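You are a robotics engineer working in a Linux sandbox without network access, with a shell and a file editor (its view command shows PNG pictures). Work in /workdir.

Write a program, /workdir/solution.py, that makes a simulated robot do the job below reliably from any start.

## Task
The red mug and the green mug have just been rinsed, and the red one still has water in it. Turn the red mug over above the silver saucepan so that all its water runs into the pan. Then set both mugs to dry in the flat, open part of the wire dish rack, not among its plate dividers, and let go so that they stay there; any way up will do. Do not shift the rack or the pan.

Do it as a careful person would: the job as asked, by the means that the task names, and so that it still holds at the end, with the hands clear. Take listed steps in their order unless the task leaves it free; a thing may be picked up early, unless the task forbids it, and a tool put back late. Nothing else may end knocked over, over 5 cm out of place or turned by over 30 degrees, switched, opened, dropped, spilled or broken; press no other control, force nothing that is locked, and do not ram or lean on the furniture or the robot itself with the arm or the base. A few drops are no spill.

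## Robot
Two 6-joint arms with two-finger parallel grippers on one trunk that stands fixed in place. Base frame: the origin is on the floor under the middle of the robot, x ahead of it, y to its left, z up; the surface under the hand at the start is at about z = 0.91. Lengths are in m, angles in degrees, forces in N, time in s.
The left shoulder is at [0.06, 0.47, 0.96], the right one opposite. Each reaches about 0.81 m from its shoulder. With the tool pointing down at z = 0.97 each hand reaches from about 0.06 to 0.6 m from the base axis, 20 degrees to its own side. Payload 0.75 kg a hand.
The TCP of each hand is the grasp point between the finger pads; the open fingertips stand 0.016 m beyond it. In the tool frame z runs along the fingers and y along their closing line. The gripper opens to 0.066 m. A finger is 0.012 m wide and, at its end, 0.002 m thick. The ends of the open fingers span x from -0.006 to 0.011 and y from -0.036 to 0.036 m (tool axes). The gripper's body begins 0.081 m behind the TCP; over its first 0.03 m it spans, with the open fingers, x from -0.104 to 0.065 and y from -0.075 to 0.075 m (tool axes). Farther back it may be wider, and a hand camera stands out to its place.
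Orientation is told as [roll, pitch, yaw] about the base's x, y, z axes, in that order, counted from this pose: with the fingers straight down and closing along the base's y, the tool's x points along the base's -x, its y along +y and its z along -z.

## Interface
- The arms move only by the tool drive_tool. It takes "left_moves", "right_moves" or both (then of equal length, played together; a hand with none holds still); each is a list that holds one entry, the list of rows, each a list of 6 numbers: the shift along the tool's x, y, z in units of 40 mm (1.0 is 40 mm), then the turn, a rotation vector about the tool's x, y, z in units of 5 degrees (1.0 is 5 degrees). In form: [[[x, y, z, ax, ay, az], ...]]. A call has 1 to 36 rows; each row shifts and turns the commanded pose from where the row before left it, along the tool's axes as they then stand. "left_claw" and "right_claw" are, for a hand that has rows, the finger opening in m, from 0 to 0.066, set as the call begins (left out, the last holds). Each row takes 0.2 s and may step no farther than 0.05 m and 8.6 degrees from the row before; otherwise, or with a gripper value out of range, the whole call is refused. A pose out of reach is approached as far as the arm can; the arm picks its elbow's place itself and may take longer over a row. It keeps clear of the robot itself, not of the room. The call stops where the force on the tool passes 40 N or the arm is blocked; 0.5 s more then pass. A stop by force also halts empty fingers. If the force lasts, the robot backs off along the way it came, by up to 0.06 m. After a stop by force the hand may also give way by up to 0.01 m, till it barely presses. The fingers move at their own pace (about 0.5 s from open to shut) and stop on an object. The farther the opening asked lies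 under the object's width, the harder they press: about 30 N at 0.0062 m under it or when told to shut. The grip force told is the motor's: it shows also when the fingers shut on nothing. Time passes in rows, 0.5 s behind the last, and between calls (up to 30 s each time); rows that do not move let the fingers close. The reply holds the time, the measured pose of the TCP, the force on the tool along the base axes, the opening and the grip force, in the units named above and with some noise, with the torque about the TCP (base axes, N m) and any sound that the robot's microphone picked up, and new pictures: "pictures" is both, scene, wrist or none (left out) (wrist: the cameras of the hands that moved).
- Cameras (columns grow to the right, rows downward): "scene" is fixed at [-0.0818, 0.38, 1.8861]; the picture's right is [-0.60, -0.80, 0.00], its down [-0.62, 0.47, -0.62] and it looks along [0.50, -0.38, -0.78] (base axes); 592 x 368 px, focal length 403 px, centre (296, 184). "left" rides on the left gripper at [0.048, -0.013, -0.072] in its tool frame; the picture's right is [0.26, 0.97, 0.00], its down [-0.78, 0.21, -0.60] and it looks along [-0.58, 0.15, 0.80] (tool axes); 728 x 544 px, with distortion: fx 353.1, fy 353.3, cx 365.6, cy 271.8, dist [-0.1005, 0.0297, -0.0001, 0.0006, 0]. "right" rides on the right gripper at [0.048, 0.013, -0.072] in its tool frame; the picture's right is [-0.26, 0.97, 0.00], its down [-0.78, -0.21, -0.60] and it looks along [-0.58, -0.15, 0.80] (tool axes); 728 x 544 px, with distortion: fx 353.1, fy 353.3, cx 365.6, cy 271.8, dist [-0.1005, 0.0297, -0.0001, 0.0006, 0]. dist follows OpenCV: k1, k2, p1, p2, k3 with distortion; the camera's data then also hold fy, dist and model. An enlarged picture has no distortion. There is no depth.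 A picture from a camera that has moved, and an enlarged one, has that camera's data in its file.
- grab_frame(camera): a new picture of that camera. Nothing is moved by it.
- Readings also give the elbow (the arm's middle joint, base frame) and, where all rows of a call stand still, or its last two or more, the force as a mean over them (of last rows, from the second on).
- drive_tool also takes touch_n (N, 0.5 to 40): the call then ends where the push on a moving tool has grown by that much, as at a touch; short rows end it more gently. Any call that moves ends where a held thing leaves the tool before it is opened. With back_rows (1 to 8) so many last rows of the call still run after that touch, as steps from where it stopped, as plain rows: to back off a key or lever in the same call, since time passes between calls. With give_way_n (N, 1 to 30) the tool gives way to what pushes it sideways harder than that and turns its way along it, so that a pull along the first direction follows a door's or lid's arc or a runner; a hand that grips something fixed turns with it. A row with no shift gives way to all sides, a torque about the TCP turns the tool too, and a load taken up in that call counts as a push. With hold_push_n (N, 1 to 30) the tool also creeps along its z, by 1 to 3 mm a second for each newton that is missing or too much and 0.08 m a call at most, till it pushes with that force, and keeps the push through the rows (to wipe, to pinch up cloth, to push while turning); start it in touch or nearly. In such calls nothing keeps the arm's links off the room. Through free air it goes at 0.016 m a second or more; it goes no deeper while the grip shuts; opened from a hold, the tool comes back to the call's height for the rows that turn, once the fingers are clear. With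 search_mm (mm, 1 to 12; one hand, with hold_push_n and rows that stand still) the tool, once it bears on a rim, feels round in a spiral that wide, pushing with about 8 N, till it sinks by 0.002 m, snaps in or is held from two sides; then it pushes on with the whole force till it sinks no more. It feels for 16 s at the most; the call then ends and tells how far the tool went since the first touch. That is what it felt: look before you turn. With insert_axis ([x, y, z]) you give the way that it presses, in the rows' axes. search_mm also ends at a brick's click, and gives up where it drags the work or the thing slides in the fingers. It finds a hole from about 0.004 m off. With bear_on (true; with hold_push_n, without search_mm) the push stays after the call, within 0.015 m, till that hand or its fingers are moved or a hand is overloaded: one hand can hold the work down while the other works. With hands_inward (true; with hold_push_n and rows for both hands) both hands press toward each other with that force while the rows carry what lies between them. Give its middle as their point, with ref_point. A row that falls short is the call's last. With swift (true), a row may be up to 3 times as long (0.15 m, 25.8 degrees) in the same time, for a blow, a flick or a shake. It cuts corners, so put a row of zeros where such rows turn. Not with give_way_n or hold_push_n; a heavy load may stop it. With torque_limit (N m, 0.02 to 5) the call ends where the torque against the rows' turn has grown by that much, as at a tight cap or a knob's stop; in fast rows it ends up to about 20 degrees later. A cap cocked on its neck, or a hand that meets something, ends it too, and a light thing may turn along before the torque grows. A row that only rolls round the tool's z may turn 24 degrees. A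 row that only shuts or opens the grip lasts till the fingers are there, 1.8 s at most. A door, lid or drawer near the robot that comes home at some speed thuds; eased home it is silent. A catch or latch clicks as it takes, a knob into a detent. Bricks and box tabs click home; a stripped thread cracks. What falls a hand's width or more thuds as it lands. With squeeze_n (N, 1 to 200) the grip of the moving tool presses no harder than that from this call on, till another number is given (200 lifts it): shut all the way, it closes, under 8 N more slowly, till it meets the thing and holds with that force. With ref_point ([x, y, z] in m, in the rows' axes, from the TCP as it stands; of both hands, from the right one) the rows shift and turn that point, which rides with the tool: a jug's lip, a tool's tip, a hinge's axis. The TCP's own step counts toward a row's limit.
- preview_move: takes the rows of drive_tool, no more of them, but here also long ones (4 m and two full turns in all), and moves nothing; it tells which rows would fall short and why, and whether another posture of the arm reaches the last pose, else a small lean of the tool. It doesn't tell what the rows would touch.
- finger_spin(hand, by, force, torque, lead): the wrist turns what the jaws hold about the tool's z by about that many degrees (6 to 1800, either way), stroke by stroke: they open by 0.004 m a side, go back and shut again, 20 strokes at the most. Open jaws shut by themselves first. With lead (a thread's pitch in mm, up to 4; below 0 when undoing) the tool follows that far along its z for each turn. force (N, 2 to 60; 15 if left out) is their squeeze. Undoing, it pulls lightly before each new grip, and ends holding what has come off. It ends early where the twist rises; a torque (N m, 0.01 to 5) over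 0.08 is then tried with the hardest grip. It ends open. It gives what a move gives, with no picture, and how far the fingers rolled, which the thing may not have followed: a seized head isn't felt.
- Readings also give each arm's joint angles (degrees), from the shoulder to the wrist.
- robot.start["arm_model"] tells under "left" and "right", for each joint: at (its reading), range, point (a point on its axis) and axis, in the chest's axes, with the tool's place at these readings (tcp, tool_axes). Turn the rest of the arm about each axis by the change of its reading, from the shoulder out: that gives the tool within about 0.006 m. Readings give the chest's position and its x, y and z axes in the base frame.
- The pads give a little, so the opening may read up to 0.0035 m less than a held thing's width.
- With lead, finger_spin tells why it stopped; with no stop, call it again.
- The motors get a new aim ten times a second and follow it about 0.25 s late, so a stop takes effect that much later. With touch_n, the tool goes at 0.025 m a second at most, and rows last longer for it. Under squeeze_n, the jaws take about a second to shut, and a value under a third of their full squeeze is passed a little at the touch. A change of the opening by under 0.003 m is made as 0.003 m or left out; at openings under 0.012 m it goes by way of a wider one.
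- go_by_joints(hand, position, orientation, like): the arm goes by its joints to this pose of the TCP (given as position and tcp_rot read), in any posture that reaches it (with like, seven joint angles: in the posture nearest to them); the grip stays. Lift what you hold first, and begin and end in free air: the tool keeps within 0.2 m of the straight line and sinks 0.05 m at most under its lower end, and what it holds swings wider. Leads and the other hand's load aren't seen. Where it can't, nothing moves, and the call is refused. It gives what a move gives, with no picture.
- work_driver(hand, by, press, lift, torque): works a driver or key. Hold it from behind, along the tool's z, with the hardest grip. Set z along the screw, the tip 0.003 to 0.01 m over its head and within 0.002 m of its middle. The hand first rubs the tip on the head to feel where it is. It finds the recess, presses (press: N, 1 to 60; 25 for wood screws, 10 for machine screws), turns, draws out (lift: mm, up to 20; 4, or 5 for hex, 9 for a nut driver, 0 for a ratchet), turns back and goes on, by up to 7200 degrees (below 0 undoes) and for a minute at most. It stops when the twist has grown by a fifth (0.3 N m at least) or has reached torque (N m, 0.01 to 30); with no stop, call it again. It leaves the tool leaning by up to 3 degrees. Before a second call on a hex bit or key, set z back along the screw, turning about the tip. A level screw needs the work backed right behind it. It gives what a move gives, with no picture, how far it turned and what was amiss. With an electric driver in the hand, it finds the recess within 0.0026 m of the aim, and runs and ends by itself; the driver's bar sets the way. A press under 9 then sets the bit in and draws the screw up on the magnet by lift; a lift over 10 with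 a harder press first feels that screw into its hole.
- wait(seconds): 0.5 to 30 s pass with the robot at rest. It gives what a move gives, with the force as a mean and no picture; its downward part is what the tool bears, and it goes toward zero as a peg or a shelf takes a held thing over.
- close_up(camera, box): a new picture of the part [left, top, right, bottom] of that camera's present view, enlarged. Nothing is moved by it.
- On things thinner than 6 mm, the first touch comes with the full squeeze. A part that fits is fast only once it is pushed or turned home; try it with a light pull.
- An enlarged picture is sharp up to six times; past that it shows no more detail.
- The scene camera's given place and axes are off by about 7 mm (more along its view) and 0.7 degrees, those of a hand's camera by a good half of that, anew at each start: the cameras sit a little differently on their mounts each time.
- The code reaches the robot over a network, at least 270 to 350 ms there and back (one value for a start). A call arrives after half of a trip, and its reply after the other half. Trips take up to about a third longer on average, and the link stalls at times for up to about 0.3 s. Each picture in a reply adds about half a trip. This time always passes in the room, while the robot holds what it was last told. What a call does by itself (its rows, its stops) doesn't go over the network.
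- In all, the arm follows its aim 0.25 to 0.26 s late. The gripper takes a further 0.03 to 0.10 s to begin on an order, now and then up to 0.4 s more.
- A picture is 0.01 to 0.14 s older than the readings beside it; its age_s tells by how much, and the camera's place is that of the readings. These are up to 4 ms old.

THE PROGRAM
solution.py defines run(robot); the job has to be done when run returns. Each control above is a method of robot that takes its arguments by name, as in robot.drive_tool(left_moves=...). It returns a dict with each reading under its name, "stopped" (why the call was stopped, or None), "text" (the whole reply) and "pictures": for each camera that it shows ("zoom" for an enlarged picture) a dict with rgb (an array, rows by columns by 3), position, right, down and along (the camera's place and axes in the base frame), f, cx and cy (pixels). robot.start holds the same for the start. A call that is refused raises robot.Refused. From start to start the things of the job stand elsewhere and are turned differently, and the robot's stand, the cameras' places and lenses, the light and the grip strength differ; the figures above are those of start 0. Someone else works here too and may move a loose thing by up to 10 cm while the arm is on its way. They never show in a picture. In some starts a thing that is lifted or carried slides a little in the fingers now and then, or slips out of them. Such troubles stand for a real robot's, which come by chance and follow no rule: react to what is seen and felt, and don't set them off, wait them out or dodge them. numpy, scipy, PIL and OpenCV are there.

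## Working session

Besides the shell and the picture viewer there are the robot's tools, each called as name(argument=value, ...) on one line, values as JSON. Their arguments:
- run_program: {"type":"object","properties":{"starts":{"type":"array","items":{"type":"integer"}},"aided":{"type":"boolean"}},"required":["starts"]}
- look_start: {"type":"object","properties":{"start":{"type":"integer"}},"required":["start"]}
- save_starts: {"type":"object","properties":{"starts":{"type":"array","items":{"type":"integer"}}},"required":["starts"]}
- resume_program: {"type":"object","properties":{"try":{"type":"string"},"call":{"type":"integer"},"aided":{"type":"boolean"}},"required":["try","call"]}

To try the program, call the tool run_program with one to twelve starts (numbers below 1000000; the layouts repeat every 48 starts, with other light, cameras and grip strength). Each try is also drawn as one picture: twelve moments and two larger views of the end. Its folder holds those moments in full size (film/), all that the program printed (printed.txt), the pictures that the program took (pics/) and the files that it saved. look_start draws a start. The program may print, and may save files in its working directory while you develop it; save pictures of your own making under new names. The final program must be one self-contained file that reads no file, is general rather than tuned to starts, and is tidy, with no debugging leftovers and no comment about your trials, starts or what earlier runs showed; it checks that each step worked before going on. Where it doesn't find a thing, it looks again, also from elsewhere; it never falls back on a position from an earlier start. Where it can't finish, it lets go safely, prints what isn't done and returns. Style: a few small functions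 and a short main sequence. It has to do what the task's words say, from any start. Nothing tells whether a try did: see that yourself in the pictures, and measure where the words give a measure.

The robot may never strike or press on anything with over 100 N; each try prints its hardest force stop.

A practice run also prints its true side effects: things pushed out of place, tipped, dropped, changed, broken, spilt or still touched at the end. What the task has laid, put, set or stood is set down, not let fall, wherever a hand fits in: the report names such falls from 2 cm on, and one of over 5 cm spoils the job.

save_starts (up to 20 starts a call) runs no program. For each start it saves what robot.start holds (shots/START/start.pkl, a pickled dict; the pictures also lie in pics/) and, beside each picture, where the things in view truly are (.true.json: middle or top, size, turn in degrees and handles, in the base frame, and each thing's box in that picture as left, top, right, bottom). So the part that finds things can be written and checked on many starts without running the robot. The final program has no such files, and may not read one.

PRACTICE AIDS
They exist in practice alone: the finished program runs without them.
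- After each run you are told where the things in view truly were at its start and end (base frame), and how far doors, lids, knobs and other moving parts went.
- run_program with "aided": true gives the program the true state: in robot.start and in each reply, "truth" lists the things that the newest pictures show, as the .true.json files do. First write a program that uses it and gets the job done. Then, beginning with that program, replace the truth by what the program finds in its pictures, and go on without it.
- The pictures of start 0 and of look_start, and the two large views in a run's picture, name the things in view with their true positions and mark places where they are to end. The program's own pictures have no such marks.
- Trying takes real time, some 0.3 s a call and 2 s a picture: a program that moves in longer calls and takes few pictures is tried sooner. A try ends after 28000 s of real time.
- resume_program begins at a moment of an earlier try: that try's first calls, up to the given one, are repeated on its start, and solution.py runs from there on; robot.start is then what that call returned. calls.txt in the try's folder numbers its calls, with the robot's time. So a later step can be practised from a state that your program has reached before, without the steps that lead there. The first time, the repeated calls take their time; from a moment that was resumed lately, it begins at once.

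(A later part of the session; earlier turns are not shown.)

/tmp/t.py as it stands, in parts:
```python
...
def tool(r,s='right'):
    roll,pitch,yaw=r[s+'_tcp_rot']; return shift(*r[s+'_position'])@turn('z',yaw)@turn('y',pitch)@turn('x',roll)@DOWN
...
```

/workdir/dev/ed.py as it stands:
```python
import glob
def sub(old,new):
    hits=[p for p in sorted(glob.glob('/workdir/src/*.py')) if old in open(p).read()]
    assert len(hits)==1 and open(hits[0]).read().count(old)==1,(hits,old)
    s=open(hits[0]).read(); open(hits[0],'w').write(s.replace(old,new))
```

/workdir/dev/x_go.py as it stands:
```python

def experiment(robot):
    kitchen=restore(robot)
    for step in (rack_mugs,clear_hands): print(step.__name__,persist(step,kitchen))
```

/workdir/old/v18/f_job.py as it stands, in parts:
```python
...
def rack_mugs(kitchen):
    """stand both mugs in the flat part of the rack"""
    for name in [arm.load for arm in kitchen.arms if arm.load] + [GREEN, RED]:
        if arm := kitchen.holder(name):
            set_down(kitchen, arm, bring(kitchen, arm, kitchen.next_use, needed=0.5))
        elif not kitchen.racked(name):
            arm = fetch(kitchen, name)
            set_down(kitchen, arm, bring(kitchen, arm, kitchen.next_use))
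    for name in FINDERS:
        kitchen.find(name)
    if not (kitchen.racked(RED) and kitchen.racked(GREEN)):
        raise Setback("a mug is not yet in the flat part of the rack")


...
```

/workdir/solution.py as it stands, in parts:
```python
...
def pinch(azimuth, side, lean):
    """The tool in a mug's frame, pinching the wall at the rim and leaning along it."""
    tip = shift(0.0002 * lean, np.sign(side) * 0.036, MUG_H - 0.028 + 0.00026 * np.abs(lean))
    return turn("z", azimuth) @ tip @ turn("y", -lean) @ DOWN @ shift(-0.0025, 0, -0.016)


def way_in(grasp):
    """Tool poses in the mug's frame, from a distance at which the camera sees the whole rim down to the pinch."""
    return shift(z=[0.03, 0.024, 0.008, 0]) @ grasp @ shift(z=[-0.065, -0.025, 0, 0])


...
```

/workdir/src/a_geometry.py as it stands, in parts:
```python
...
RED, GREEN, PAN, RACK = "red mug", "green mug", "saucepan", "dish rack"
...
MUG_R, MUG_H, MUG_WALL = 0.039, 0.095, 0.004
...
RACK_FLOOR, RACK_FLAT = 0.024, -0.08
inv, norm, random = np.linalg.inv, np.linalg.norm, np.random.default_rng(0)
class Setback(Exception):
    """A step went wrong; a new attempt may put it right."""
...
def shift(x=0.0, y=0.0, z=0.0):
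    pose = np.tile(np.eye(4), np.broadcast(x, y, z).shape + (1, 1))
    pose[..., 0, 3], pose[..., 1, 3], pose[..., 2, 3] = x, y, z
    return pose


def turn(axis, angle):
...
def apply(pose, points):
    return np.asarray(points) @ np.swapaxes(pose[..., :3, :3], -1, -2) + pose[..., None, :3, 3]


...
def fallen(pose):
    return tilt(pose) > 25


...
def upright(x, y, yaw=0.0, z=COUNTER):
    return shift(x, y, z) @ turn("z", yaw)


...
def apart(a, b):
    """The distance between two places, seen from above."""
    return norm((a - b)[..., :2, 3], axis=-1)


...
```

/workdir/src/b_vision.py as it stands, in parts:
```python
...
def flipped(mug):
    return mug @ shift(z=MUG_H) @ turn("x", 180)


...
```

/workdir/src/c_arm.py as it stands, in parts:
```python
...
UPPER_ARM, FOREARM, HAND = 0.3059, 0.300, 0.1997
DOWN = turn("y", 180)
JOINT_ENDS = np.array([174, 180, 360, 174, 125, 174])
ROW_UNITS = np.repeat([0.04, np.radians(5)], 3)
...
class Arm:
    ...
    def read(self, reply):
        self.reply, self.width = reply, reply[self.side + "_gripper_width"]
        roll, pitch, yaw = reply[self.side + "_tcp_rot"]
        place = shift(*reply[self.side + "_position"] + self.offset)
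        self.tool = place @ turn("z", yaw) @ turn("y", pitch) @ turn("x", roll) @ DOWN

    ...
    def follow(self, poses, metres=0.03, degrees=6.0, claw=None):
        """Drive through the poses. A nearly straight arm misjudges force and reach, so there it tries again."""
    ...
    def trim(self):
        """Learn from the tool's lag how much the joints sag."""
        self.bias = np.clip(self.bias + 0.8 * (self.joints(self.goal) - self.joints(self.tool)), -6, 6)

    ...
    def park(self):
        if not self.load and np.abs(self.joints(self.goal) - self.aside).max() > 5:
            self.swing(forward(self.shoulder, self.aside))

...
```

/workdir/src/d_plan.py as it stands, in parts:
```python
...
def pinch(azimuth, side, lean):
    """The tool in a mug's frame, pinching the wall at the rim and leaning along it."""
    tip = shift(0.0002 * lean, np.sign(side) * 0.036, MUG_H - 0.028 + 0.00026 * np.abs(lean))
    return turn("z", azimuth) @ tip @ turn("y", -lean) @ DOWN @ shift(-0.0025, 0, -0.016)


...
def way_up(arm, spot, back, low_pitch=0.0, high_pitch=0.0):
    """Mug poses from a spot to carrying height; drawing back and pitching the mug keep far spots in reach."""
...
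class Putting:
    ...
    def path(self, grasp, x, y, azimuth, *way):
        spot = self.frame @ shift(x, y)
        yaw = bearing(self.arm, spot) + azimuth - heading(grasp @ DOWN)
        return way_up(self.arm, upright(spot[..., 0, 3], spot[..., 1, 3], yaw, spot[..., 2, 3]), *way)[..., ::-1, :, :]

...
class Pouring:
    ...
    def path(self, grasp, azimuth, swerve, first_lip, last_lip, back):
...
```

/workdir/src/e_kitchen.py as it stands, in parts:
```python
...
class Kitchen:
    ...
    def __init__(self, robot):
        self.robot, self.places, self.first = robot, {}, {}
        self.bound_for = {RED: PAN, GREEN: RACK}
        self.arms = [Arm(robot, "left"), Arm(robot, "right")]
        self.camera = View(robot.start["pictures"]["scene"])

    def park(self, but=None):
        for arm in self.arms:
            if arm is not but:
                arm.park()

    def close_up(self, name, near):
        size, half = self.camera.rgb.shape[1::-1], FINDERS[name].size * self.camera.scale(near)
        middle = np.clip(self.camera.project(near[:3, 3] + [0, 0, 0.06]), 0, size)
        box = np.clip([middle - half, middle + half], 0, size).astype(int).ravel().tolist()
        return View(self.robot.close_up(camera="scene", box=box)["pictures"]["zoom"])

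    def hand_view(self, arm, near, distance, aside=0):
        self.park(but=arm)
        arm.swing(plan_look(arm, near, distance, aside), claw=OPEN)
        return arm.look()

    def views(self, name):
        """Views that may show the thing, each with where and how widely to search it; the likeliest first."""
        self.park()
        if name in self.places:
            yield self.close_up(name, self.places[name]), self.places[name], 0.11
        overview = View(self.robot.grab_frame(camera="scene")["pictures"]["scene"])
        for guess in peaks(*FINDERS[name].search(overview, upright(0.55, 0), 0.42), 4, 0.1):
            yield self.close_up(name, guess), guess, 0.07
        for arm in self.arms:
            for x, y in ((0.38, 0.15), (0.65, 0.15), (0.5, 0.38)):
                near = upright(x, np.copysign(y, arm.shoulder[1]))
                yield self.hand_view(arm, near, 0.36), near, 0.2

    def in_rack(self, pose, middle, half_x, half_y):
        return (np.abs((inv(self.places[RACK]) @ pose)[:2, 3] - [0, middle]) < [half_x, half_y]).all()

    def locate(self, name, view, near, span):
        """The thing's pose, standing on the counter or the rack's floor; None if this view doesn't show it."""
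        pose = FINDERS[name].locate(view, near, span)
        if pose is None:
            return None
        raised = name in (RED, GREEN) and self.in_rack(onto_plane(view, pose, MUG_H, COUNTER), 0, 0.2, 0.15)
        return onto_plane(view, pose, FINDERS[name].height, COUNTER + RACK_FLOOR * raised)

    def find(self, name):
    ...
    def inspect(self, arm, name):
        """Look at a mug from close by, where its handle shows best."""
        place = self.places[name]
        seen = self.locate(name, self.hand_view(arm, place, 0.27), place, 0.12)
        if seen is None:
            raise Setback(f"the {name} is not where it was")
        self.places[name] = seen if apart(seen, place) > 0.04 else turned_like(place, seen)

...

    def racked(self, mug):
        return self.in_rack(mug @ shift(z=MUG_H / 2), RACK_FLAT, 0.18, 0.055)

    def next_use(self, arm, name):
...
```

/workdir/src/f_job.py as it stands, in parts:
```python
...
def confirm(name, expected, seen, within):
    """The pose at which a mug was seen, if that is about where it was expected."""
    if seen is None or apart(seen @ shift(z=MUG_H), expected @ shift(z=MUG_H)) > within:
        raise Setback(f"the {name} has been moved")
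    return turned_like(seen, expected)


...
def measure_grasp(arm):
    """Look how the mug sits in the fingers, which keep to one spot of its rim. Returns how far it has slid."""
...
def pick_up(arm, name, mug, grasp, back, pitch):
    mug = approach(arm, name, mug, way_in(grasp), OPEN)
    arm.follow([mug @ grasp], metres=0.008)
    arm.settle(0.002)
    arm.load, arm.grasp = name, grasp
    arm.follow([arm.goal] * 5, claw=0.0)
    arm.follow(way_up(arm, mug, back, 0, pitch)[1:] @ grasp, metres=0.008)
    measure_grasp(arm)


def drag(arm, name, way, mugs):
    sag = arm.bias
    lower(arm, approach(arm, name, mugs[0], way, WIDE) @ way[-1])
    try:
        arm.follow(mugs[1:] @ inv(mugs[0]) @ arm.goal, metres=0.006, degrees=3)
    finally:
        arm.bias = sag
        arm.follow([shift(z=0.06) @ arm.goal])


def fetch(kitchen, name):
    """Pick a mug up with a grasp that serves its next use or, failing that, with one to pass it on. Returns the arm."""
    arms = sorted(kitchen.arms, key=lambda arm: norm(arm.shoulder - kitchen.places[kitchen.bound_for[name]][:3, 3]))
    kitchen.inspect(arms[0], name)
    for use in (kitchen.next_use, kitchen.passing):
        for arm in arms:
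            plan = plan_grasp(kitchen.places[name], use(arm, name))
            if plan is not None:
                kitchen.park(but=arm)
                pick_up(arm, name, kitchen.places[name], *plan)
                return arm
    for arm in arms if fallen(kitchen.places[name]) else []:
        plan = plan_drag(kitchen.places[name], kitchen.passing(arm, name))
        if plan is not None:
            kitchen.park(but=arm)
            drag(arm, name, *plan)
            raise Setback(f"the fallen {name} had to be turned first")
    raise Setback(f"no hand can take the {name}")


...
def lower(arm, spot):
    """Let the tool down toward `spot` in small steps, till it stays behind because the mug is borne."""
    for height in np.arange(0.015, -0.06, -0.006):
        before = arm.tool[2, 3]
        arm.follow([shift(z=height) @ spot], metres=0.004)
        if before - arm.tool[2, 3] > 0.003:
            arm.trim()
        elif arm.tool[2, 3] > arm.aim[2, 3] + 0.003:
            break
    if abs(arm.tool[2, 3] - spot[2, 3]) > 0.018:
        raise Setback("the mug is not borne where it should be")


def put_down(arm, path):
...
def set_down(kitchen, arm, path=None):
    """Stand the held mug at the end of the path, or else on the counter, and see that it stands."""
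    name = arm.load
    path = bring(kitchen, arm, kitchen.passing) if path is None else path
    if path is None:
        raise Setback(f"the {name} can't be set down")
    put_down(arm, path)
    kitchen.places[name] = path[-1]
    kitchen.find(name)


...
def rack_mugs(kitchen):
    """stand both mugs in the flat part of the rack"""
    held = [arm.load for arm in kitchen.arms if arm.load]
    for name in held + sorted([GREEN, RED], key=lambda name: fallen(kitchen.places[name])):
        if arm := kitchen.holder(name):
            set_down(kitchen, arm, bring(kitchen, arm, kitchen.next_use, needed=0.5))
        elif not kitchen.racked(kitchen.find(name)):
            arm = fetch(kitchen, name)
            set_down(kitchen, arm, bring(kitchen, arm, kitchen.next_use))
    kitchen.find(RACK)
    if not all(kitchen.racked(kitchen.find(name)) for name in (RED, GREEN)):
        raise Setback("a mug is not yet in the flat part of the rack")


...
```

```bash
cd /workdir; for d in runs/026*; do echo $d; grep -E "DEEP|PEEK|Setback|STOP|slid" $d/out.txt | cut -c1-190; done
```

```text
runs/026_start1039
[35 125] == DEEP green mug tip(lean 8 t 1.6 r 36.0 z 42.1)
[38 129]   PEEK shut w 0.0043 F 33.0 z -1 tilt 3 [(array([-3.,  4.,  1.]), 0, -132.0)]
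[40 135]   PEEK up w 0.0036 F 32.5 z 142 tilt 2 [(array([  1.,   2., -12.]), 3, -131.0)]
[43 146]   PEEK later w 0.0036 F 33.0 z 146 tilt 3 [(array([  2.,   2., -12.]), 3, -131.0)]
[44 146]   grasp slid 14.8 tip(lean 8 t 1.6 r 36.0 z 42.1) tip(lean 5 t -0.5 r 38.0 z 54.1) w 0.0036 (0.393 0.287 1.044 h-138 t5) T(0.388 0.298 1.043 h-131 t0) tilt3 m=(66, 138)
[71 222] == DEEP green mug tip(lean 5 t 1.0 r 36.0 z 41.3)
[75 228]   PEEK shut w 0.0041 F 33.3 z -2 tilt 3 [(array([3., 2., 4.]), 3, -126.0)]
[77 234]   PEEK up w 0.0041 F 32.7 z 146 tilt 3 [(array([3., 2., 3.]), 2, -126.0)]
[80 245]   PEEK later w 0.0041 F 34.0 z 147 tilt 3 [(array([4., 2., 2.]), 3, -126.0)]
[81 245]   grasp slid 6.4 tip(lean 5 t 1.0 r 36.0 z 41.3) tip(lean 3 t -2.5 r 38.2 z 41.1) w 0.0041 (0.394 0.287 1.059 h-135 t6) T(0.390 0.298 1.059 h-126 t0) tilt3 m=(64, 137)
runs/026_start1041
[32 102] == DEEP red mug tip(lean 15 t 2.9 r -36.0 z 43.8)
[38 110]   PEEK shut w 0.0067 F 33.1 z -3 tilt 3 [(array([10., 14.,  3.]), 1, -10.0)]
[40 116]   PEEK up w 0.0063 F 33.0 z 148 tilt 4 [(array([11., 15.,  4.]), 3, -11.0)]
[43 127]   PEEK later w 0.0055 F 33.0 z 149 tilt 4 [(array([13., 15.,  3.]), 6, -13.0)]
[44 127]   grasp slid 8.0 tip(lean 15 t 2.9 r -36.0 z 43.8) tip(lean 9 t 0.8 r -37.5 z 42.5) w 0.0055 (0.277 -0.048 1.060 h-12 t10) T(0.280 -0.036 1.063 h-13 t0) tilt6 m=(77, 149)
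[64 176] == DEEP green mug tip(lean 12 t 2.4 r 36.0 z 43.1)
[68 182]   PEEK shut w 0.0053 F 32.6 z -2 tilt 0 [(array([13., 21.,  4.]), 3, 169.0)]
[70 189]   PEEK up w 0.005 F 33.6 z 143 tilt 1 [(array([13., 23.,  2.]), 1, 166.0)]
[73 199]   PEEK later w 0.005 F 32.9 z 146 tilt 1 [(array([13., 24.,  2.]), 2, 165.0)]
[74 199]   grasp slid 10.8 tip(lean 12 t 2.4 r 36.0 z 43.1) tip(lean 11 t 12.1 r 37.3 z 42.4) w 0.005 (0.294 0.287 1.057 h163 t1) T(0.311 0.298 1.057 h165 t0) tilt2 m=(71, 131)
[84 217] STOP stopped in row 4 (left hand): the force on the tool passed its limit at 40 N (the readings are from after the stop); the commanded pose is now the measured one []
[85 220] Setback stopped in row 4 (left hand): the force on the tool passed its limit at 40 N (the readings are from after the stop); the commanded pose is now the measured one
[96 248] == DEEP red mug tip(lean 13 t 2.6 r -36.0 z 43.4)
[100 253]   PEEK shut w 0.0063 F 33.1 z -4 tilt 3 [(array([12., 15.,  3.]), 0, -13.0)]
[102 260]   PEEK up w 0.0061 F 32.7 z 146 tilt 4 [(array([11., 16.,  2.]), 3, -13.0)]
[105 270]   PEEK later w 0.0061 F 32.9 z 147 tilt 5 [(array([12., 15.,  3.]), 4, -13.0)]
[106 270]   grasp slid 4.4 tip(lean 13 t 2.6 r -36.0 z 43.4) tip(lean 11 t 2.7 r -37.6 z 42.4) w 0.0061 (0.274 -0.047 1.057 h-13 t7) T(0.280 -0.035 1.060 h-13 t0) tilt4 m=(81, 153)
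[136 339] Setback the green mug is not to be seen
runs/026_start1048
[33 102] == DEEP red mug tip(lean 11 t 2.2 r -36.0 z 42.9)
[39 110]   PEEK shut w 0.0049 F 30.2 z 10 tilt 2 [(array([-9., 19., -9.]), 2, -40.0)]
[41 117]   PEEK up w 0.0049 F 30.0 z 157 tilt 10 [(array([-6., 20., -9.]), 12, -39.0)]
[44 127]   PEEK later w 0.0049 F 29.5 z 158 tilt 10 [(array([ -6.,  19., -10.]), 12, -39.0)]
[45 127]   grasp slid 13.6 tip(lean 11 t 2.2 r -36.0 z 42.9) tip(lean 12 t 12.4 r -40.1 z 49.8) w 0.0049 (0.320 -0.101 1.060 h-35 t9) T(0.310 -0.081 1.055 h-39 t0) tilt12 m=(51, 120)
[66 176] == DEEP green mug tip(lean 13 t 2.5 r 36.0 z 43.3)
[69 180]   PEEK shut w 0.007 F 30.4 z -1 tilt 1 [(array([ 2., 24.,  2.]), 2, -144.0)]
[71 187]   PEEK up w 0.0049 F 29.9 z 145 tilt 2 [(array([ 7., 14.,  1.]), 8, -133.0)]
[74 197]   PEEK later w 0.0049 F 29.6 z 147 tilt 1 [(array([ 6., 14.,  0.]), 8, -133.0)]
[75 197]   grasp slid 15.6 tip(lean 13 t 2.5 r 36.0 z 43.3) tip(lean 3 t -3.9 r 36.0 z 45.4) w 0.0049 (0.329 0.107 1.055 h-138 t9) T(0.329 0.137 1.057 h-133 t0) tilt8 m=(74, 132)
[101 253] == DEEP red mug tip(lean 14 t 2.8 r -36.0 z 43.7)
[107 261]   PEEK shut w 0.0042 F 30.0 z 4 tilt 3 [(array([-9., 17., -1.]), 5, -47.0)]
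[109 267]   PEEK up w 0.0042 F 29.9 z 156 tilt 13 [(array([-7., 18., -2.]), 14, -46.0)]
[112 278]   PEEK later w 0.0038 F 30.2 z 158 tilt 13 [(array([-8., 18., -3.]), 14, -46.0)]
[113 278]   grasp slid 10.6 tip(lean 14 t 2.8 r -36.0 z 43.7) tip(lean 13 t 11.6 r -39.7 z 44.8) w 0.0038 (0.325 -0.083 1.066 h-40 t13) T(0.316 -0.067 1.061 h-46 t0) tilt14 m=(56, 127)
[137 332] == DEEP green mug tip(lean 8 t 1.7 r 36.0 z 42.2)
[143 341]   PEEK shut w 0.0059 F 30.1 z -3 tilt 1 [(array([ 3., 21.,  4.]), 2, -137.0)]
[145 347]   PEEK up w 0.0035 F 30.0 z 153 tilt 1 [(array([ 8., 14.,  3.]), 7, -125.0)]
[148 358]   PEEK later w 0.0038 F 29.5 z 151 tilt 1 [(array([ 7., 14.,  4.]), 7, -125.0)]
[149 358]   grasp slid 12.8 tip(lean 8 t 1.7 r 36.0 z 42.2) tip(lean 1 t -5.0 r 35.6 z 41.6) w 0.0038 (0.331 0.109 1.063 h-132 t8) T(0.331 0.139 1.065 h-125 t0) tilt7 m=(81, 155)
runs/026_start1108
[30 100] == DEEP red mug tip(lean 18 t 3.6 r -36.0 z 44.6)
[34 105]   PEEK shut w 0.0064 F 33.0 z 1 tilt 4 [(array([-19., -24.,   2.]), 5, 39.0)]
[36 112]   PEEK up w 0.0062 F 32.8 z 142 tilt 14 [(array([-18., -22.,  -1.]), 15, 38.0)]
[39 122]   PEEK later w 0.0059 F 33.0 z 146 tilt 14 [(array([-18., -22.,  -1.]), 15, 38.0)]
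[40 122]   grasp slid 12.5 tip(lean 18 t 3.6 r -36.0 z 44.6) tip(lean 12 t 9.8 r -35.6 z 43.0) w 0.0059 (0.369 0.028 1.058 h44 t20) T(0.349 -0.004 1.057 h38 t0) tilt15 m=(60, 130)
[63 179] == DEEP green mug tip(lean 13 t 2.7 r -36.0 z 43.5)
[66 184]   PEEK shut w 0.0046 F 32.9 z 1 tilt 4 [(array([-22., -15.,   3.]), 5, 99.0)]
[68 190]   PEEK up w 0.0044 F 32.7 z 148 tilt 4 [(array([-21., -15.,   2.]), 6, 98.0)]
[71 201]   PEEK later w 0.0044 F 33.2 z 149 tilt 4 [(array([-21., -16.,   1.]), 5, 97.0)]
[72 201]   grasp slid 8.3 tip(lean 13 t 2.7 r -36.0 z 43.5) tip(lean 11 t 3.1 r -35.2 z 44.5) w 0.0044 (0.430 0.312 1.061 h100 t9) T(0.409 0.291 1.061 h97 t0) tilt5 m=(78, 187)
[97 256] == DEEP red mug tip(lean 18 t 3.6 r -36.0 z 44.6)
[102 263]   PEEK shut w 0.0053 F 33.0 z 1 tilt 4 [(array([-18., -23.,   3.]), 8, 30.0)]
[104 269]   PEEK up w 0.0037 F 33.2 z 140 tilt 13 [(array([-15., -21.,   1.]), 20, 25.0)]
[107 280]   PEEK later w 0.0037 F 33.8 z 145 tilt 14 [(array([-15., -21.,   1.]), 20, 24.0)]
[108 280]   grasp slid 15.5 tip(lean 18 t 3.6 r -36.0 z 44.6) tip(lean 7 t 5.6 r -35.6 z 42.6) w 0.0037 (0.375 0.034 1.059 h33 t25) T(0.351 -0.001 1.058 h24 t0) tilt20 m=(66, 149)
[131 337] == DEEP green mug tip(lean 12 t 2.4 r -36.0 z 43.1)
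[134 342]   PEEK shut w 0.004 F 33.0 z 3 tilt 5 [(array([-26., -17.,  -3.]), 1, 89.0)]
[136 348]   PEEK up w 0.004 F 33.3 z 148 tilt 4 [(array([-24., -18.,  -3.]), 2, 88.0)]
[139 359]   PEEK later w 0.004 F 32.8 z 149 tilt 5 [(array([-24., -18.,  -3.]), 2, 88.0)]
[140 359]   grasp slid 7.2 tip(lean 12 t 2.4 r -36.0 z 43.1) tip(lean 10 t 4.5 r -36.5 z 43.6) w 0.004 (0.432 0.309 1.061 h90 t8) T(0.409 0.286 1.057 h88 t0) tilt2 m=(75, 179)
runs/026_start1117
[36 105] == DEEP red mug tip(lean 18 t 3.6 r -36.0 z 44.6)
[40 111]   PEEK shut w 0.0065 F 19.6 z 0 tilt 3 [(array([29., 10.,  2.]), 4, 94.0)]
[42 117]   PEEK up w 0.006 F 19.7 z 140 tilt 12 [(array([31., 12., -1.]), 14, 93.0)]
[45 128]   PEEK later w 0.0049 F 19.9 z 145 tilt 13 [(array([34., 13., -1.]), 18, 89.0)]
[46 128]   grasp slid 11.3 tip(lean 18 t 3.6 r -36.0 z 44.6) tip(lean 9 t 5.5 r -34.7 z 44.2) w 0.0049 (0.306 -0.010 1.056 h97 t22) T(0.331 -0.010 1.057 h89 t0) tilt18 m=(73, 151)
[66 176] == DEEP green mug tip(lean 16 t 3.1 r 36.0 z 44.1)
[70 182]   PEEK shut w 0.006 F 20.0 z -3 tilt 1 [(array([19., 25.,  6.]), 4, -99.0)]
[72 188]   PEEK up w 0.006 F 19.8 z 143 tilt 0 [(array([19., 24.,  6.]), 3, -99.0)]
[75 199]   PEEK later w 0.0047 F 20.4 z 143 tilt 0 [(array([24., 22.,  3.]), 8, -94.0)]
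[76 199]   grasp slid 9.7 tip(lean 16 t 3.1 r 36.0 z 44.1) tip(lean 6 t 2.5 r 35.7 z 42.7) w 0.0047 (0.369 0.196 1.055 h-95 t10) T(0.387 0.222 1.056 h-94 t0) tilt8 m=(65, 134)
[99 251] == DEEP red mug tip(lean 18 t 3.6 r -36.0 z 44.7)
[103 257]   PEEK shut w 0.0065 F 19.9 z 1 tilt 4 [(array([29.,  9.,  1.]), 3, 79.0)]
[105 263]   PEEK up w 0.0057 F 20.1 z 147 tilt 14 [(array([32., 12., -4.]), 17, 81.0)]
[108 274]   PEEK later w 0.0057 F 19.7 z 151 tilt 15 [(array([32., 12., -5.]), 17, 81.0)]
[109 274]   grasp slid 11.6 tip(lean 18 t 3.6 r -36.0 z 44.7) tip(lean 11 t 8.3 r -34.9 z 45.7) w 0.0057 (0.311 -0.001 1.059 h87 t21) T(0.337 -0.001 1.059 h81 t0) tilt17 m=(72, 144)
[131 327] == DEEP green mug tip(lean 11 t 2.3 r 36.0 z 43.0)
[137 335]   PEEK shut w 0.0055 F 19.9 z -6 tilt 0 [(array([19., 24.,  7.]), 2, -98.0)]
[138 341] STOP stopped in row 20 (left hand): the held thing left the tool; the commanded pose is now the measured one []
[138 341] Setback the mug is not in the fingers
runs/026_start1150
[35 103] == DEEP red mug tip(lean 18 t 3.6 r -36.0 z 44.7)
[39 108]   PEEK shut w 0.0058 F 33.1 z -4 tilt 5 [(array([ 8., 11.,  9.]), 7, -152.0)]
[41 115]   PEEK up w 0.0093 F 1.4 z 140 tilt 13 [(array([  53.,  -52., -125.]), 44, -149.0)]
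[42 116] STOP stopped in row 1 (right hand): the held thing left the tool; the commanded pose is now the measured one []
[42 116] Setback the mug is not in the fingers
[54 150] == DEEP green mug tip(lean 13 t 2.5 r 36.0 z 43.3)
[58 156]   PEEK shut w 0.0051 F 33.2 z -1 tilt 4 [(array([19., 14.,  2.]), 8, 90.0)]
[60 162]   PEEK up w 0.0035 F 32.7 z 145 tilt 4 [(array([ 17.,  14., -23.]), 6, 91.0)]
[63 172]   PEEK later w 0.0035 F 32.9 z 147 tilt 4 [(array([ 18.,  14., -23.]), 6, 91.0)]
[64 172]   grasp slid 38.4 tip(lean 13 t 2.5 r 36.0 z 43.3) tip(lean -11 t -6.6 r 32.5 z 52.6) w 0.0035 (0.362 0.210 1.054 h94 t20) T(0.379 0.250 1.035 h91 t0) tilt6 m=(30, 123)
[67 181] Setback the mug is not borne where it should be
[75 191] Setback the green mug is not where it was
```

```bash
cd /workdir; python - <<'EOF'
exec(open('dev/ed.py').read())
# G
sub('''    """The pose at which a mug was seen, if that is about where it was expected."""
    if seen is None or''','''    """The pose at which a mug was seen, if that is about where it was expected. A lying one's ends may look alike."""
    if seen is not None and seen[:3, 2] @ expected[:3, 2] < 0:
        seen = flipped(seen)
    if seen is None or''')
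# F
sub('''        if name in self.places:
            yield self.close_up(name, self.places[name]), self.places[name], 0.11
''','''        last = [self.places[name]] if name in self.places else []
        for near in last:
            yield self.close_up(name, near), near, 0.11
''')
sub('''        for arm in self.arms:
            for x, y in ((0.38, 0.15), (0.65, 0.15), (0.5, 0.38)):
                near = upright(x, np.copysign(y, arm.shoulder[1]))
                yield self.hand_view(arm, near, 0.36), near, 0.2
''','''        for near in last + [upright(x, side * y) for side in (1, -1) for x, y in ((0.38, 0.15), (0.65, 0.15), (0.5, 0.38))]:
            arm = min(self.arms, key=lambda arm: apart(near, shift(*arm.shoulder)))
            yield self.hand_view(arm, near, 0.36, random.uniform(-30, 30)), near, 0.2
''')
sub('''        seen = self.locate(name, self.hand_view(arm, place, 0.27), place, 0.12)
''','''        seen = self.locate(name, self.hand_view(arm, place, 0.27, random.uniform(-30, 30) * fallen(place)), place, 0.12)
''')
sub('''            drag(arm, name, *plan)
''','''            kitchen.places[name] = drag(arm, name, *plan)
''')
sub('''        arm.bias = sag
        arm.follow([shift(z=0.06) @ arm.goal])
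''','''        arm.bias = sag
        arm.follow([shift(z=0.06) @ arm.goal])
    return mugs[-1]
''')
# E
sub('''        self.robot, self.places, self.first = robot, {}, {}
''','''        self.robot, self.places, self.first, self.stood = robot, {}, {}, set()
''')
sub('''    def racked(self, mug):
        return self.in_rack(mug @ shift(z=MUG_H / 2), RACK_FLAT, 0.18, 0.055)
''','''    def in_flat_part(self, mug):
        return self.in_rack(mug @ shift(z=MUG_H / 2), RACK_FLAT, 0.18, 0.055)

    def racked(self, name):
        """Look whether the mug is in the rack's flat part; one that fell there has yet to be set down."""
        return self.in_flat_part(self.find(name)) and name in self.stood
''')
sub('''                kitchen.park(but=arm)
                pick_up(''','''                kitchen.park(but=arm)
                kitchen.stood.discard(name)
                pick_up(''')
sub('''    kitchen.places[name] = path[-1]
''','''    kitchen.places[name] = path[-1]
    kitchen.stood.add(name)
''')
sub('''    for name in held + sorted([GREEN, RED], key=lambda name: fallen(kitchen.places[name])):
''','''    for name in held + sorted([GREEN, RED], key=lambda name: (kitchen.in_flat_part(kitchen.places[name]), fallen(kitchen.places[name]))):
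''')
sub('''not kitchen.racked(kitchen.find(name)):''','''not kitchen.racked(name):''')
sub('''kitchen.racked(kitchen.find(name)) for''','''kitchen.racked(name) for''')
# C
sub('''    arm.follow(way_up(arm, mug, back, 0, pitch)[1:] @ grasp, metres=0.008)
    measure_grasp(arm)
''','''    lift = way_up(arm, mug, back, 0, pitch)
    arm.follow(lift[1:] @ grasp, metres=0.008)
    measure_grasp(arm)
    if not fallen(mug) and apply(arm.grasp, FINGERTIP)[0, 2] > MUG_H - 0.007:
        put_down(arm, lift[::-1])
        raise Setback("the mug slid to the fingertips and was put back")
''')
sub('''DOWN @ shift(-0.0025, 0, -0.016)''','''DOWN @ shift(*-FINGERTIP)''')
sub('''DOWN = turn("y", 180)
''','''DOWN, FINGERTIP = turn("y", 180), np.array([0.0025, 0, 0.016])
''')
# D
sub('''        if before - arm.tool[2, 3] > 0.003:
            arm.trim()
        elif arm.tool[2, 3] > arm.aim[2, 3] + 0.003:
            break
''','''        sunk, behind = before - arm.tool[2, 3], arm.tool[2, 3] - arm.aim[2, 3]
        if sunk <= 0.003 < behind or arm.reply[arm.side + "_wrist_force"][2] > 19:
            break
        if sunk > 0.003:
            arm.trim()
''')
EOF
sed -i 's/K.racked(K.places\[\([A-Za-z]*\)\])/K.in_flat_part(K.places[\1])/g' dev/t_plan.py; python dev/t_plan.py 0 10 | cut -c1-250; cat runs/025_start1114/calls.txt | sed -n '98,106p' | cut -c1-150
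```

```text
0 pour 0.9 lift 0.05 6 in 0.6 back 0.02 1.1 next 0.0 pass 1.8 @0.39,0.05 b0.00 | g l-next 1.6 b0.00 in 0.9 next 1.6 @0.54,0.31 b0.00 | r l-next 1.1 b0.03 in 0.6 next 1.5 @0.54,0.16 b0.00 OK 21s
10 pour 0.7 lift 0.07 8 in 0.6 back 0.14 1.2 next -2.4 pass 1.4 @0.51,-0.00 b0.00 | g l-next 0.9 b0.00 in 0.5 next 0.9 @0.74,0.30 b0.00 | r l-next 0.4 b0.01 in 0.4 next 0.3 @0.73,0.17 b0.00 OK 23s
98 273.4 s drive_tool
99 279.2 s drive_tool
100 279.5 s grab_frame
101 285.1 s drive_tool
102 293.1 s drive_tool
103 295.8 s drive_tool
104 296.1 s close_up
105 297.4 s grab_frame
106 298.3 s close_up
```

```bash
cd /workdir; python - <<'EOF'
exec(open('dev/ed.py').read())
sub('''shift(0.0002 * lean, np.sign(side) * 0.036, MUG_H - 0.028 + 0.00026 * np.abs(lean))''','''shift(0.00022 * lean, np.sign(side) * 0.036, MUG_H - 0.035 + 0.0004 * np.abs(lean))''')
sub('''shift(z=[0.03, 0.024, 0.008, 0])''','''shift(z=[0.033, 0.027, 0.011, 0])''')
EOF
sed -i "s/^TRIES=\[/TRIES=['025_start1114','025_start1117','025_start1150',/" dev/x_resume.py
grep -n "STOP" runs/025_start1150/out.txt | cut -c1-150; sed -n '70,76p' runs/025_start1150/calls.txt
cat src/*.py dev/tail.py dev/x_resume.py dev/x_go.py > solution.py; python -c "import solution"; rm -f out.txt
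```

```text
32:[73 197] STOP stopped in row 19 (right hand): the held thing left the tool; the commanded pose is now the measured one []
70 188.8 s drive_tool
71 190.2 s drive_tool
72 192.2 s drive_tool
73 197.2 s drive_tool
74 205.3 s drive_tool
75 208.9 s drive_tool
76 209.2 s close_up
```

resume_program(try="025_start1114", call=101, aided=true)

```text
start 1114: the program ran to its end; ended at 1323 s after 306 calls; force stops 0; side effects: green mug was dropped, not set down; mug was let fall 9 cm into its place; picture: runs/028_start1114/film.png
truly, at the start (base frame, m): mug middle [0.531, 0.031, 0.957], turned 12.0 degrees; saucepan middle [0.762, -0.174, 0.977], turned -9.0 degrees; dish rack top [0.737, 0.2, 0.934], turned -90.0 degrees; mug middle [0.564, 0.176, 0.957], turned 4.0 degrees; mug middle [0.58, -0.768, 0.957], turned -90.0 degrees
truly, at the end (base frame, m): mug middle [0.748, 0.242, 0.981], turned 49.0 degrees; saucepan middle [0.762, -0.174, 0.977], turned -9.0 degrees; dish rack top [0.737, 0.2, 0.934], turned -90.0 degrees; mug middle [0.758, 0.335, 0.984], turned -19.0 degrees
truly, parts that move: dishwasher program dial turns from 0 (shut) to 240 (open) degrees: 0 at the start, 0 to 0 on the way, 0 at the end; crockery cupboard drawer slides from 0 (shut) to 487 (open) mm: 0 at the start, 0 to 0 on the way, 0 at the end
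```

```bash
cd /workdir; cut -c1-200 runs/028_start1114/out.txt | grep -vE "locate (dish|sauce)" | head -70
```

```text
[0 285] resumed /workdir/runs/025_start1114 [101]
[0 285] align left [-12.  13.  -4.] 
[0 285] align right [-12.  16.  -9.] 
[3 296] locate green mug 0.11 None T[0.758, 0.335, 0.984] yaw-19.0 tilt58 mine [0.513 0.279 0.958] axis 4 m=(0, 175)
[5 296] locate green mug 0.07 (0.709 0.323 0.963 h-7 t49) T[0.758, 0.335, 0.984] yaw-19.0 tilt58 mine [0.746 0.35  0.986] axis 56 m=(95, 177)
[8 309] locate green mug 0.12 (0.743 0.385 1.022 h44 t127) T[0.758, 0.335, 0.984] yaw-19.0 tilt58 mine [0.735 0.359 0.979] axis -116 m=(125, 178)
[8 309] plan [ 1.2  0.6  1.   2.8  6.1  0.2  2.8 -1.9  1.2] [ -91.99   -1.    -42.      0.      0.4    -0.1    -0.   -164.97    0.04    2.33   15.96] 1.43
[8 309] plan [ 0.6  0.  -2.3  2.8  6.1 -3.7  2.9 -1.9  1.2] [-150.06   -1.    -41.76    0.01    3.45    0.15    0.01  170.      0.     10.35   28.57] 2.67
[8 309] plan [ 5.3  6.9  2.8  2.6  6.1  0.2  2.8 -1.9  1.2] [ -92.02   -0.7   -42.      0.      0.      0.52    0.14 -127.27    0.      1.72   27.7 ] 1.11
[8 309] plan [ 3.4  1.6  1.5  2.8  6.1 -3.7  2.9 -1.9  1.2] [-150.47   -0.27  -42.      0.01    0.31    0.53    0.08  170.      0.02   11.94   22.8 ] 1.26
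[8 309] plan [-2.7  2.8 -0.8 -3.9  4.6  0.3  2.8 -1.3  4.1] [   0.55    0.19  -10.83   -0.43   25.26 -106.57   -0.46  -42.  ] 1.12
[8 309] plan [-6.1  2.7 -0.6 -3.7  6.3  1.8  2.8 -1.3  1.2] [  0.55  -0.11  22.87   0.56 -30.   170.     1.   -42.  ] 2.05
[8 309] Setback: no hand can take the green mug
[11 338] locate red mug 0.11 (0.506 -0.053 0.910 h-40 t0) T(0.517 -0.066 0.909 h6 t0) tilt0 m=(80, 173)
[14 351] locate red mug 0.12 (0.497 -0.054 0.910 h2 t0) T(0.517 -0.066 0.909 h6 t0) tilt0 m=(94, 172)
[14 351] plan [ 1.1  0.6  0.8  2.8  1.3 -0.8  2.8  4.5  2.9] [16.02  0.8  35.    0.04  7.82 -0.02 -0.   10.65  0.02 11.92 21.09] 1.62
[14 351] plan [ 0.3  0.2 -2.4  2.8  2.6  2.1  2.7  2.6  2.9] [-23.71  -0.79  35.     0.    18.81   0.11  -0.01 -10.97   0.    12.    28.63] 2.57
[14 351] plan [ 4.2  4.3  1.4  2.6  1.4 -0.8  2.7  4.5  2.9] [18.32  0.43 35.    0.01 11.66  0.53  0.07 -7.23  0.01  0.65 27.74] 0.64
[14 351] plan [6.  3.  1.5 2.7 2.  1.6 2.7 2.1 2.9] [-13.36  -0.58  33.58   0.01   9.24   0.51  -0.   -17.76   0.     0.66  17.46] 0.61
[16 380] == pick_up right
[21 394]   confirm [-5.9  4.6  1.8] (0.498 -0.045 0.912 h10 t3) m=(75, 156)
[24 398]   confirm [ 3.  -3.  -0.4] (0.501 -0.047 0.912 h2 t3) m=(67, 143)
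[26 400]   confirm [ 3.2 -2.5 -1.4] (0.505 -0.047 0.910 h2 t5) m=(56, 141)
[33 413]   grasp slid 18.4 tip(lean 34 t 7.4 r -36.0 z 73.4) tip(lean 27 t 5.0 r -34.6 z 62.0) w 0.006 (0.500 -0.053 1.065 h1 t17) T(0.503 -0.079 1.060 h5 t0) tilt10 m=(57, 146)
[33 413] plan [ 0.4  0.1 -2.7  2.9] [ 0.11 -0.01 -4.27  0.   12.   23.79] 2.09
[33 413] plan [5.7 3.4 1.3 2.7] [  0.5   -0.02 -16.84   0.     0.    17.15] 0.34
[38 420] locate green mug 0.11 (0.710 0.321 0.964 h-15 t50) T[0.758, 0.335, 0.984] yaw-19.0 tilt58 mine [0.746 0.347 0.988] axis 57 m=(93, 157)
[39 420]   grasp slid 2.8 tip(lean 27 t 5.0 r -34.6 z 62.0) tip(lean 26 t 4.1 r -34.5 z 61.4) w 0.006 (0.501 -0.015 1.078 h-2 t19) T(0.501 -0.041 1.075 h3 t0) tilt11 m=(59, 149)
[39 420] plan [4.6 3.4 1.4 2.7] [  0.5   -0.02 -20.15   0.     0.04  17.33] 0.36
[46 432] locate green mug 0.11 (0.710 0.319 0.965 h-4 t52) T[0.758, 0.335, 0.984] yaw-19.0 tilt58 mine [0.746 0.35  0.985] axis 59 m=(106, 176)
[47 432]   grasp slid 5.1 tip(lean 26 t 4.1 r -34.5 z 61.4) tip(lean 28 t 5.6 r -35.1 z 62.3) w 0.006 (0.496 -0.024 1.070 h-3 t15) T(0.501 -0.048 1.071 h-2 t0) tilt10 m=(66, 148)
[47 432] == put_down right
[56 453]   lowered [ 3.4 -2.1 -2.2] [ 2.3 -3.9  3.8] [8.8, 6.8, 18.0] (0.506 -0.025 0.908 h-5 t2)
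[61 470] locate red mug 0.11 (0.504 -0.026 0.910 h-4 t0) T(0.516 -0.039 0.909 h-4 t0) tilt0 m=(86, 173)
[62 470] locate green mug 0.11 (0.710 0.319 0.965 h-4 t52) T[0.758, 0.335, 0.984] yaw-19.0 tilt58 mine [0.746 0.35  0.985] axis 59 m=(105, 176)
[65 482] locate green mug 0.12 (0.709 0.310 0.966 h-4 t54) T[0.758, 0.335, 0.984] yaw-19.0 tilt58 mine [0.743 0.343 0.984] axis 62 m=(78, 110)
[65 482] plan [ 1.2  0.6  1.   2.7  4.8 -1.9  2.8  0.   1.2] [-7.44 -0.64 42.    0.01  6.96 -0.14 -0.01 17.1   0.    6.32 22.24] 0.94
[65 482] plan [ 0.9  0.  -2.2  2.9  2.  -9.4  2.9  1.2  1.2] [151.08   0.39 -42.     0.03   9.05   0.1   -0.01 165.24   0.04  11.58  17.8 ] 2.46
[65 482] plan [ 2.3  3.1  1.9  2.7  4.9 -1.9  2.8  0.   1.2] [ -8.05  -0.19  42.     0.     5.77   0.55   0.08 -48.2    0.06   1.58  16.75] 0.65
[65 482] plan [ 2.9  2.8  2.5  2.8  1.9 -9.4  2.9  1.2  1.2] [152.21   0.76 -42.     0.     0.     0.5   -0.14 113.88   0.04   3.08   9.24] 0.88
[65 482] plan [-2.4  2.4 -0.5 -2.3  6.   2.8  2.7  3.9  4.6] [  0.55   0.19  62.76   0.62  30.   -40.86  -1.    19.35] 1.39
[65 482] plan [-6.1  2.5 -0.5 -2.3  4.6  1.8  2.8  1.5  1.2] [ 0.55 -0.11 70.29  0.83 30.   20.9  -0.42 42.  ] 2.18
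[65 482] Setback: no hand can take the green mug
[68 516] locate red mug 0.11 (0.502 -0.025 0.910 h-0 t0) T(0.516 -0.039 0.909 h-4 t0) tilt0 m=(82, 174)
[71 529] locate red mug 0.12 (0.497 -0.029 0.910 h-8 t0) T(0.516 -0.039 0.909 h-4 t0) tilt0 m=(98, 179)
[71 529] plan [ 1.1  0.5  0.8  2.8  2.  -0.   2.6  4.5  4.6] [15.13  1.   35.    0.1   2.76 -0.02 -0.   13.46  0.02 11.49 21.21] 1.74
[71 529] plan [ 0.4  0.2 -2.4  2.9  2.7  1.5  2.7  4.   4.6] [-36.2   -0.27  35.     0.05  19.99   0.11  -0.01 -10.9    0.03  12.    19.85] 2.84
[71 529] plan [ 4.7  6.7  1.3  2.8  2.  -0.   2.7  4.5  4.6] [15.75  1.   35.    0.02 10.67  0.52  0.06 32.01  0.05  0.93  2.97] 0.66
[71 529] plan [6.4 4.1 1.4 2.7 1.7 1.5 2.7 3.4 4.6] [-22.46  -0.63  32.6    0.01  12.16   0.5    0.   -22.95   0.     0.04  20.58] 0.66
[73 557] == pick_up right
[78 571]   confirm [-5.1  4.9 -0.8] (0.495 -0.017 0.909 h2 t2) m=(70, 148)
[81 575]   confirm [ 3.5 -3.5 -0.5] (0.498 -0.019 0.909 h-8 t3) m=(66, 145)
[83 577]   confirm [ 3.8 -2.7 -0.3] (0.503 -0.019 0.909 h-8 t5) m=(64, 140)
[90 591]   grasp slid 20.6 tip(lean 33 t 7.2 r -36.0 z 73.0) tip(lean 25 t 5.5 r -34.3 z 60.6) w 0.006 (0.503 -0.028 1.084 h-9 t21) T(0.501 -0.054 1.077 h-4 t0) tilt13 m=(54, 147)
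[90 591] plan [ 0.4  0.  -2.8  2.9] [  0.11  -0.01 -15.12   0.    12.    23.16] 2.10
[90 591] plan [3.8 3.4 1.4 2.7] [  0.5   -0.03 -25.65   0.     0.01  17.42] 0.37
[96 598] locate green mug 0.11 (0.710 0.316 0.965 h-7 t54) T[0.758, 0.335, 0.984] yaw-19.0 tilt58 mine [0.746 0.347 0.985] axis 60 m=(106, 178)
[97 598]   grasp slid 9.7 tip(lean 25 t 5.5 r -34.3 z 60.6) tip(lean 29 t 5.8 r -35.1 z 65.6) w 0.0058 (0.496 -0.027 1.069 h-12 t14) T(0.502 -0.051 1.071 h-8 t0) tilt9 m=(62, 146)
[97 598] == put_down right
[106 618]   lowered [ 2.9 -2.2 -5.6] [ 2.9 -3.5  7.9] [6.0, 6.4, 19.0] (0.506 -0.029 0.905 h-11 t2)
[111 635] locate red mug 0.11 (0.504 -0.030 0.910 h-40 t0) T(0.515 -0.043 0.909 h-7 t0) tilt0 m=(81, 173)
[112 635] locate green mug 0.11 (0.710 0.316 0.965 h-8 t54) T[0.758, 0.335, 0.984] yaw-19.0 tilt58 mine [0.746 0.347 0.985] axis 60 m=(107, 178)
[115 647] locate green mug 0.12 (0.706 0.314 0.966 h-8 t55) T[0.758, 0.335, 0.984] yaw-19.0 tilt58 mine [0.741 0.346 0.984] axis 61 m=(81, 112)
[115 647] plan [ 0.7  0.5  1.3  2.8  4.2 -1.9  2.8  0.   1.2] [-1.44 -0.52 42.    0.02 18.82 -0.15 -0.   15.39  0.05  8.43 14.07] 1.19
[115 647] plan [ 0.8  0.  -2.2  2.9  1.6 -9.5  2.9  1.1  1.2] [154.68   0.1  -42.     0.     5.2    0.1   -0.01 165.76   0.02  11.27  21.06] 2.24
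[115 647] plan [ 2.5  4.3  2.6  2.8  4.2 -1.9  2.8  0.   1.2] [ -1.57  -0.29  42.     0.    12.35   0.51   0.1  -28.22   0.02   3.81  16.73] 0.74
[115 647] plan [ 2.1  2.5  2.5  2.8  1.8 -9.5  2.9  1.   1.2] [150.64   0.96 -42.     0.     3.75   0.5   -0.14 121.31   0.05   0.34   4.74] 0.85
[115 647] plan [-2.5  2.4 -0.5 -2.2  5.8  2.6  2.7  3.2  4.6] [  0.55   0.19  59.74   1.    30.    44.05  -0.02 -12.97] 1.37
[115 647] plan [-6.1  2.4 -0.5 -2.2  5.2  2.5  2.8  1.2  1.2] [ 0.55 -0.11 75.8   1.   30.   14.87 -0.84 38.31] 2.19
[115 647] Setback: no hand can take the green mug
```

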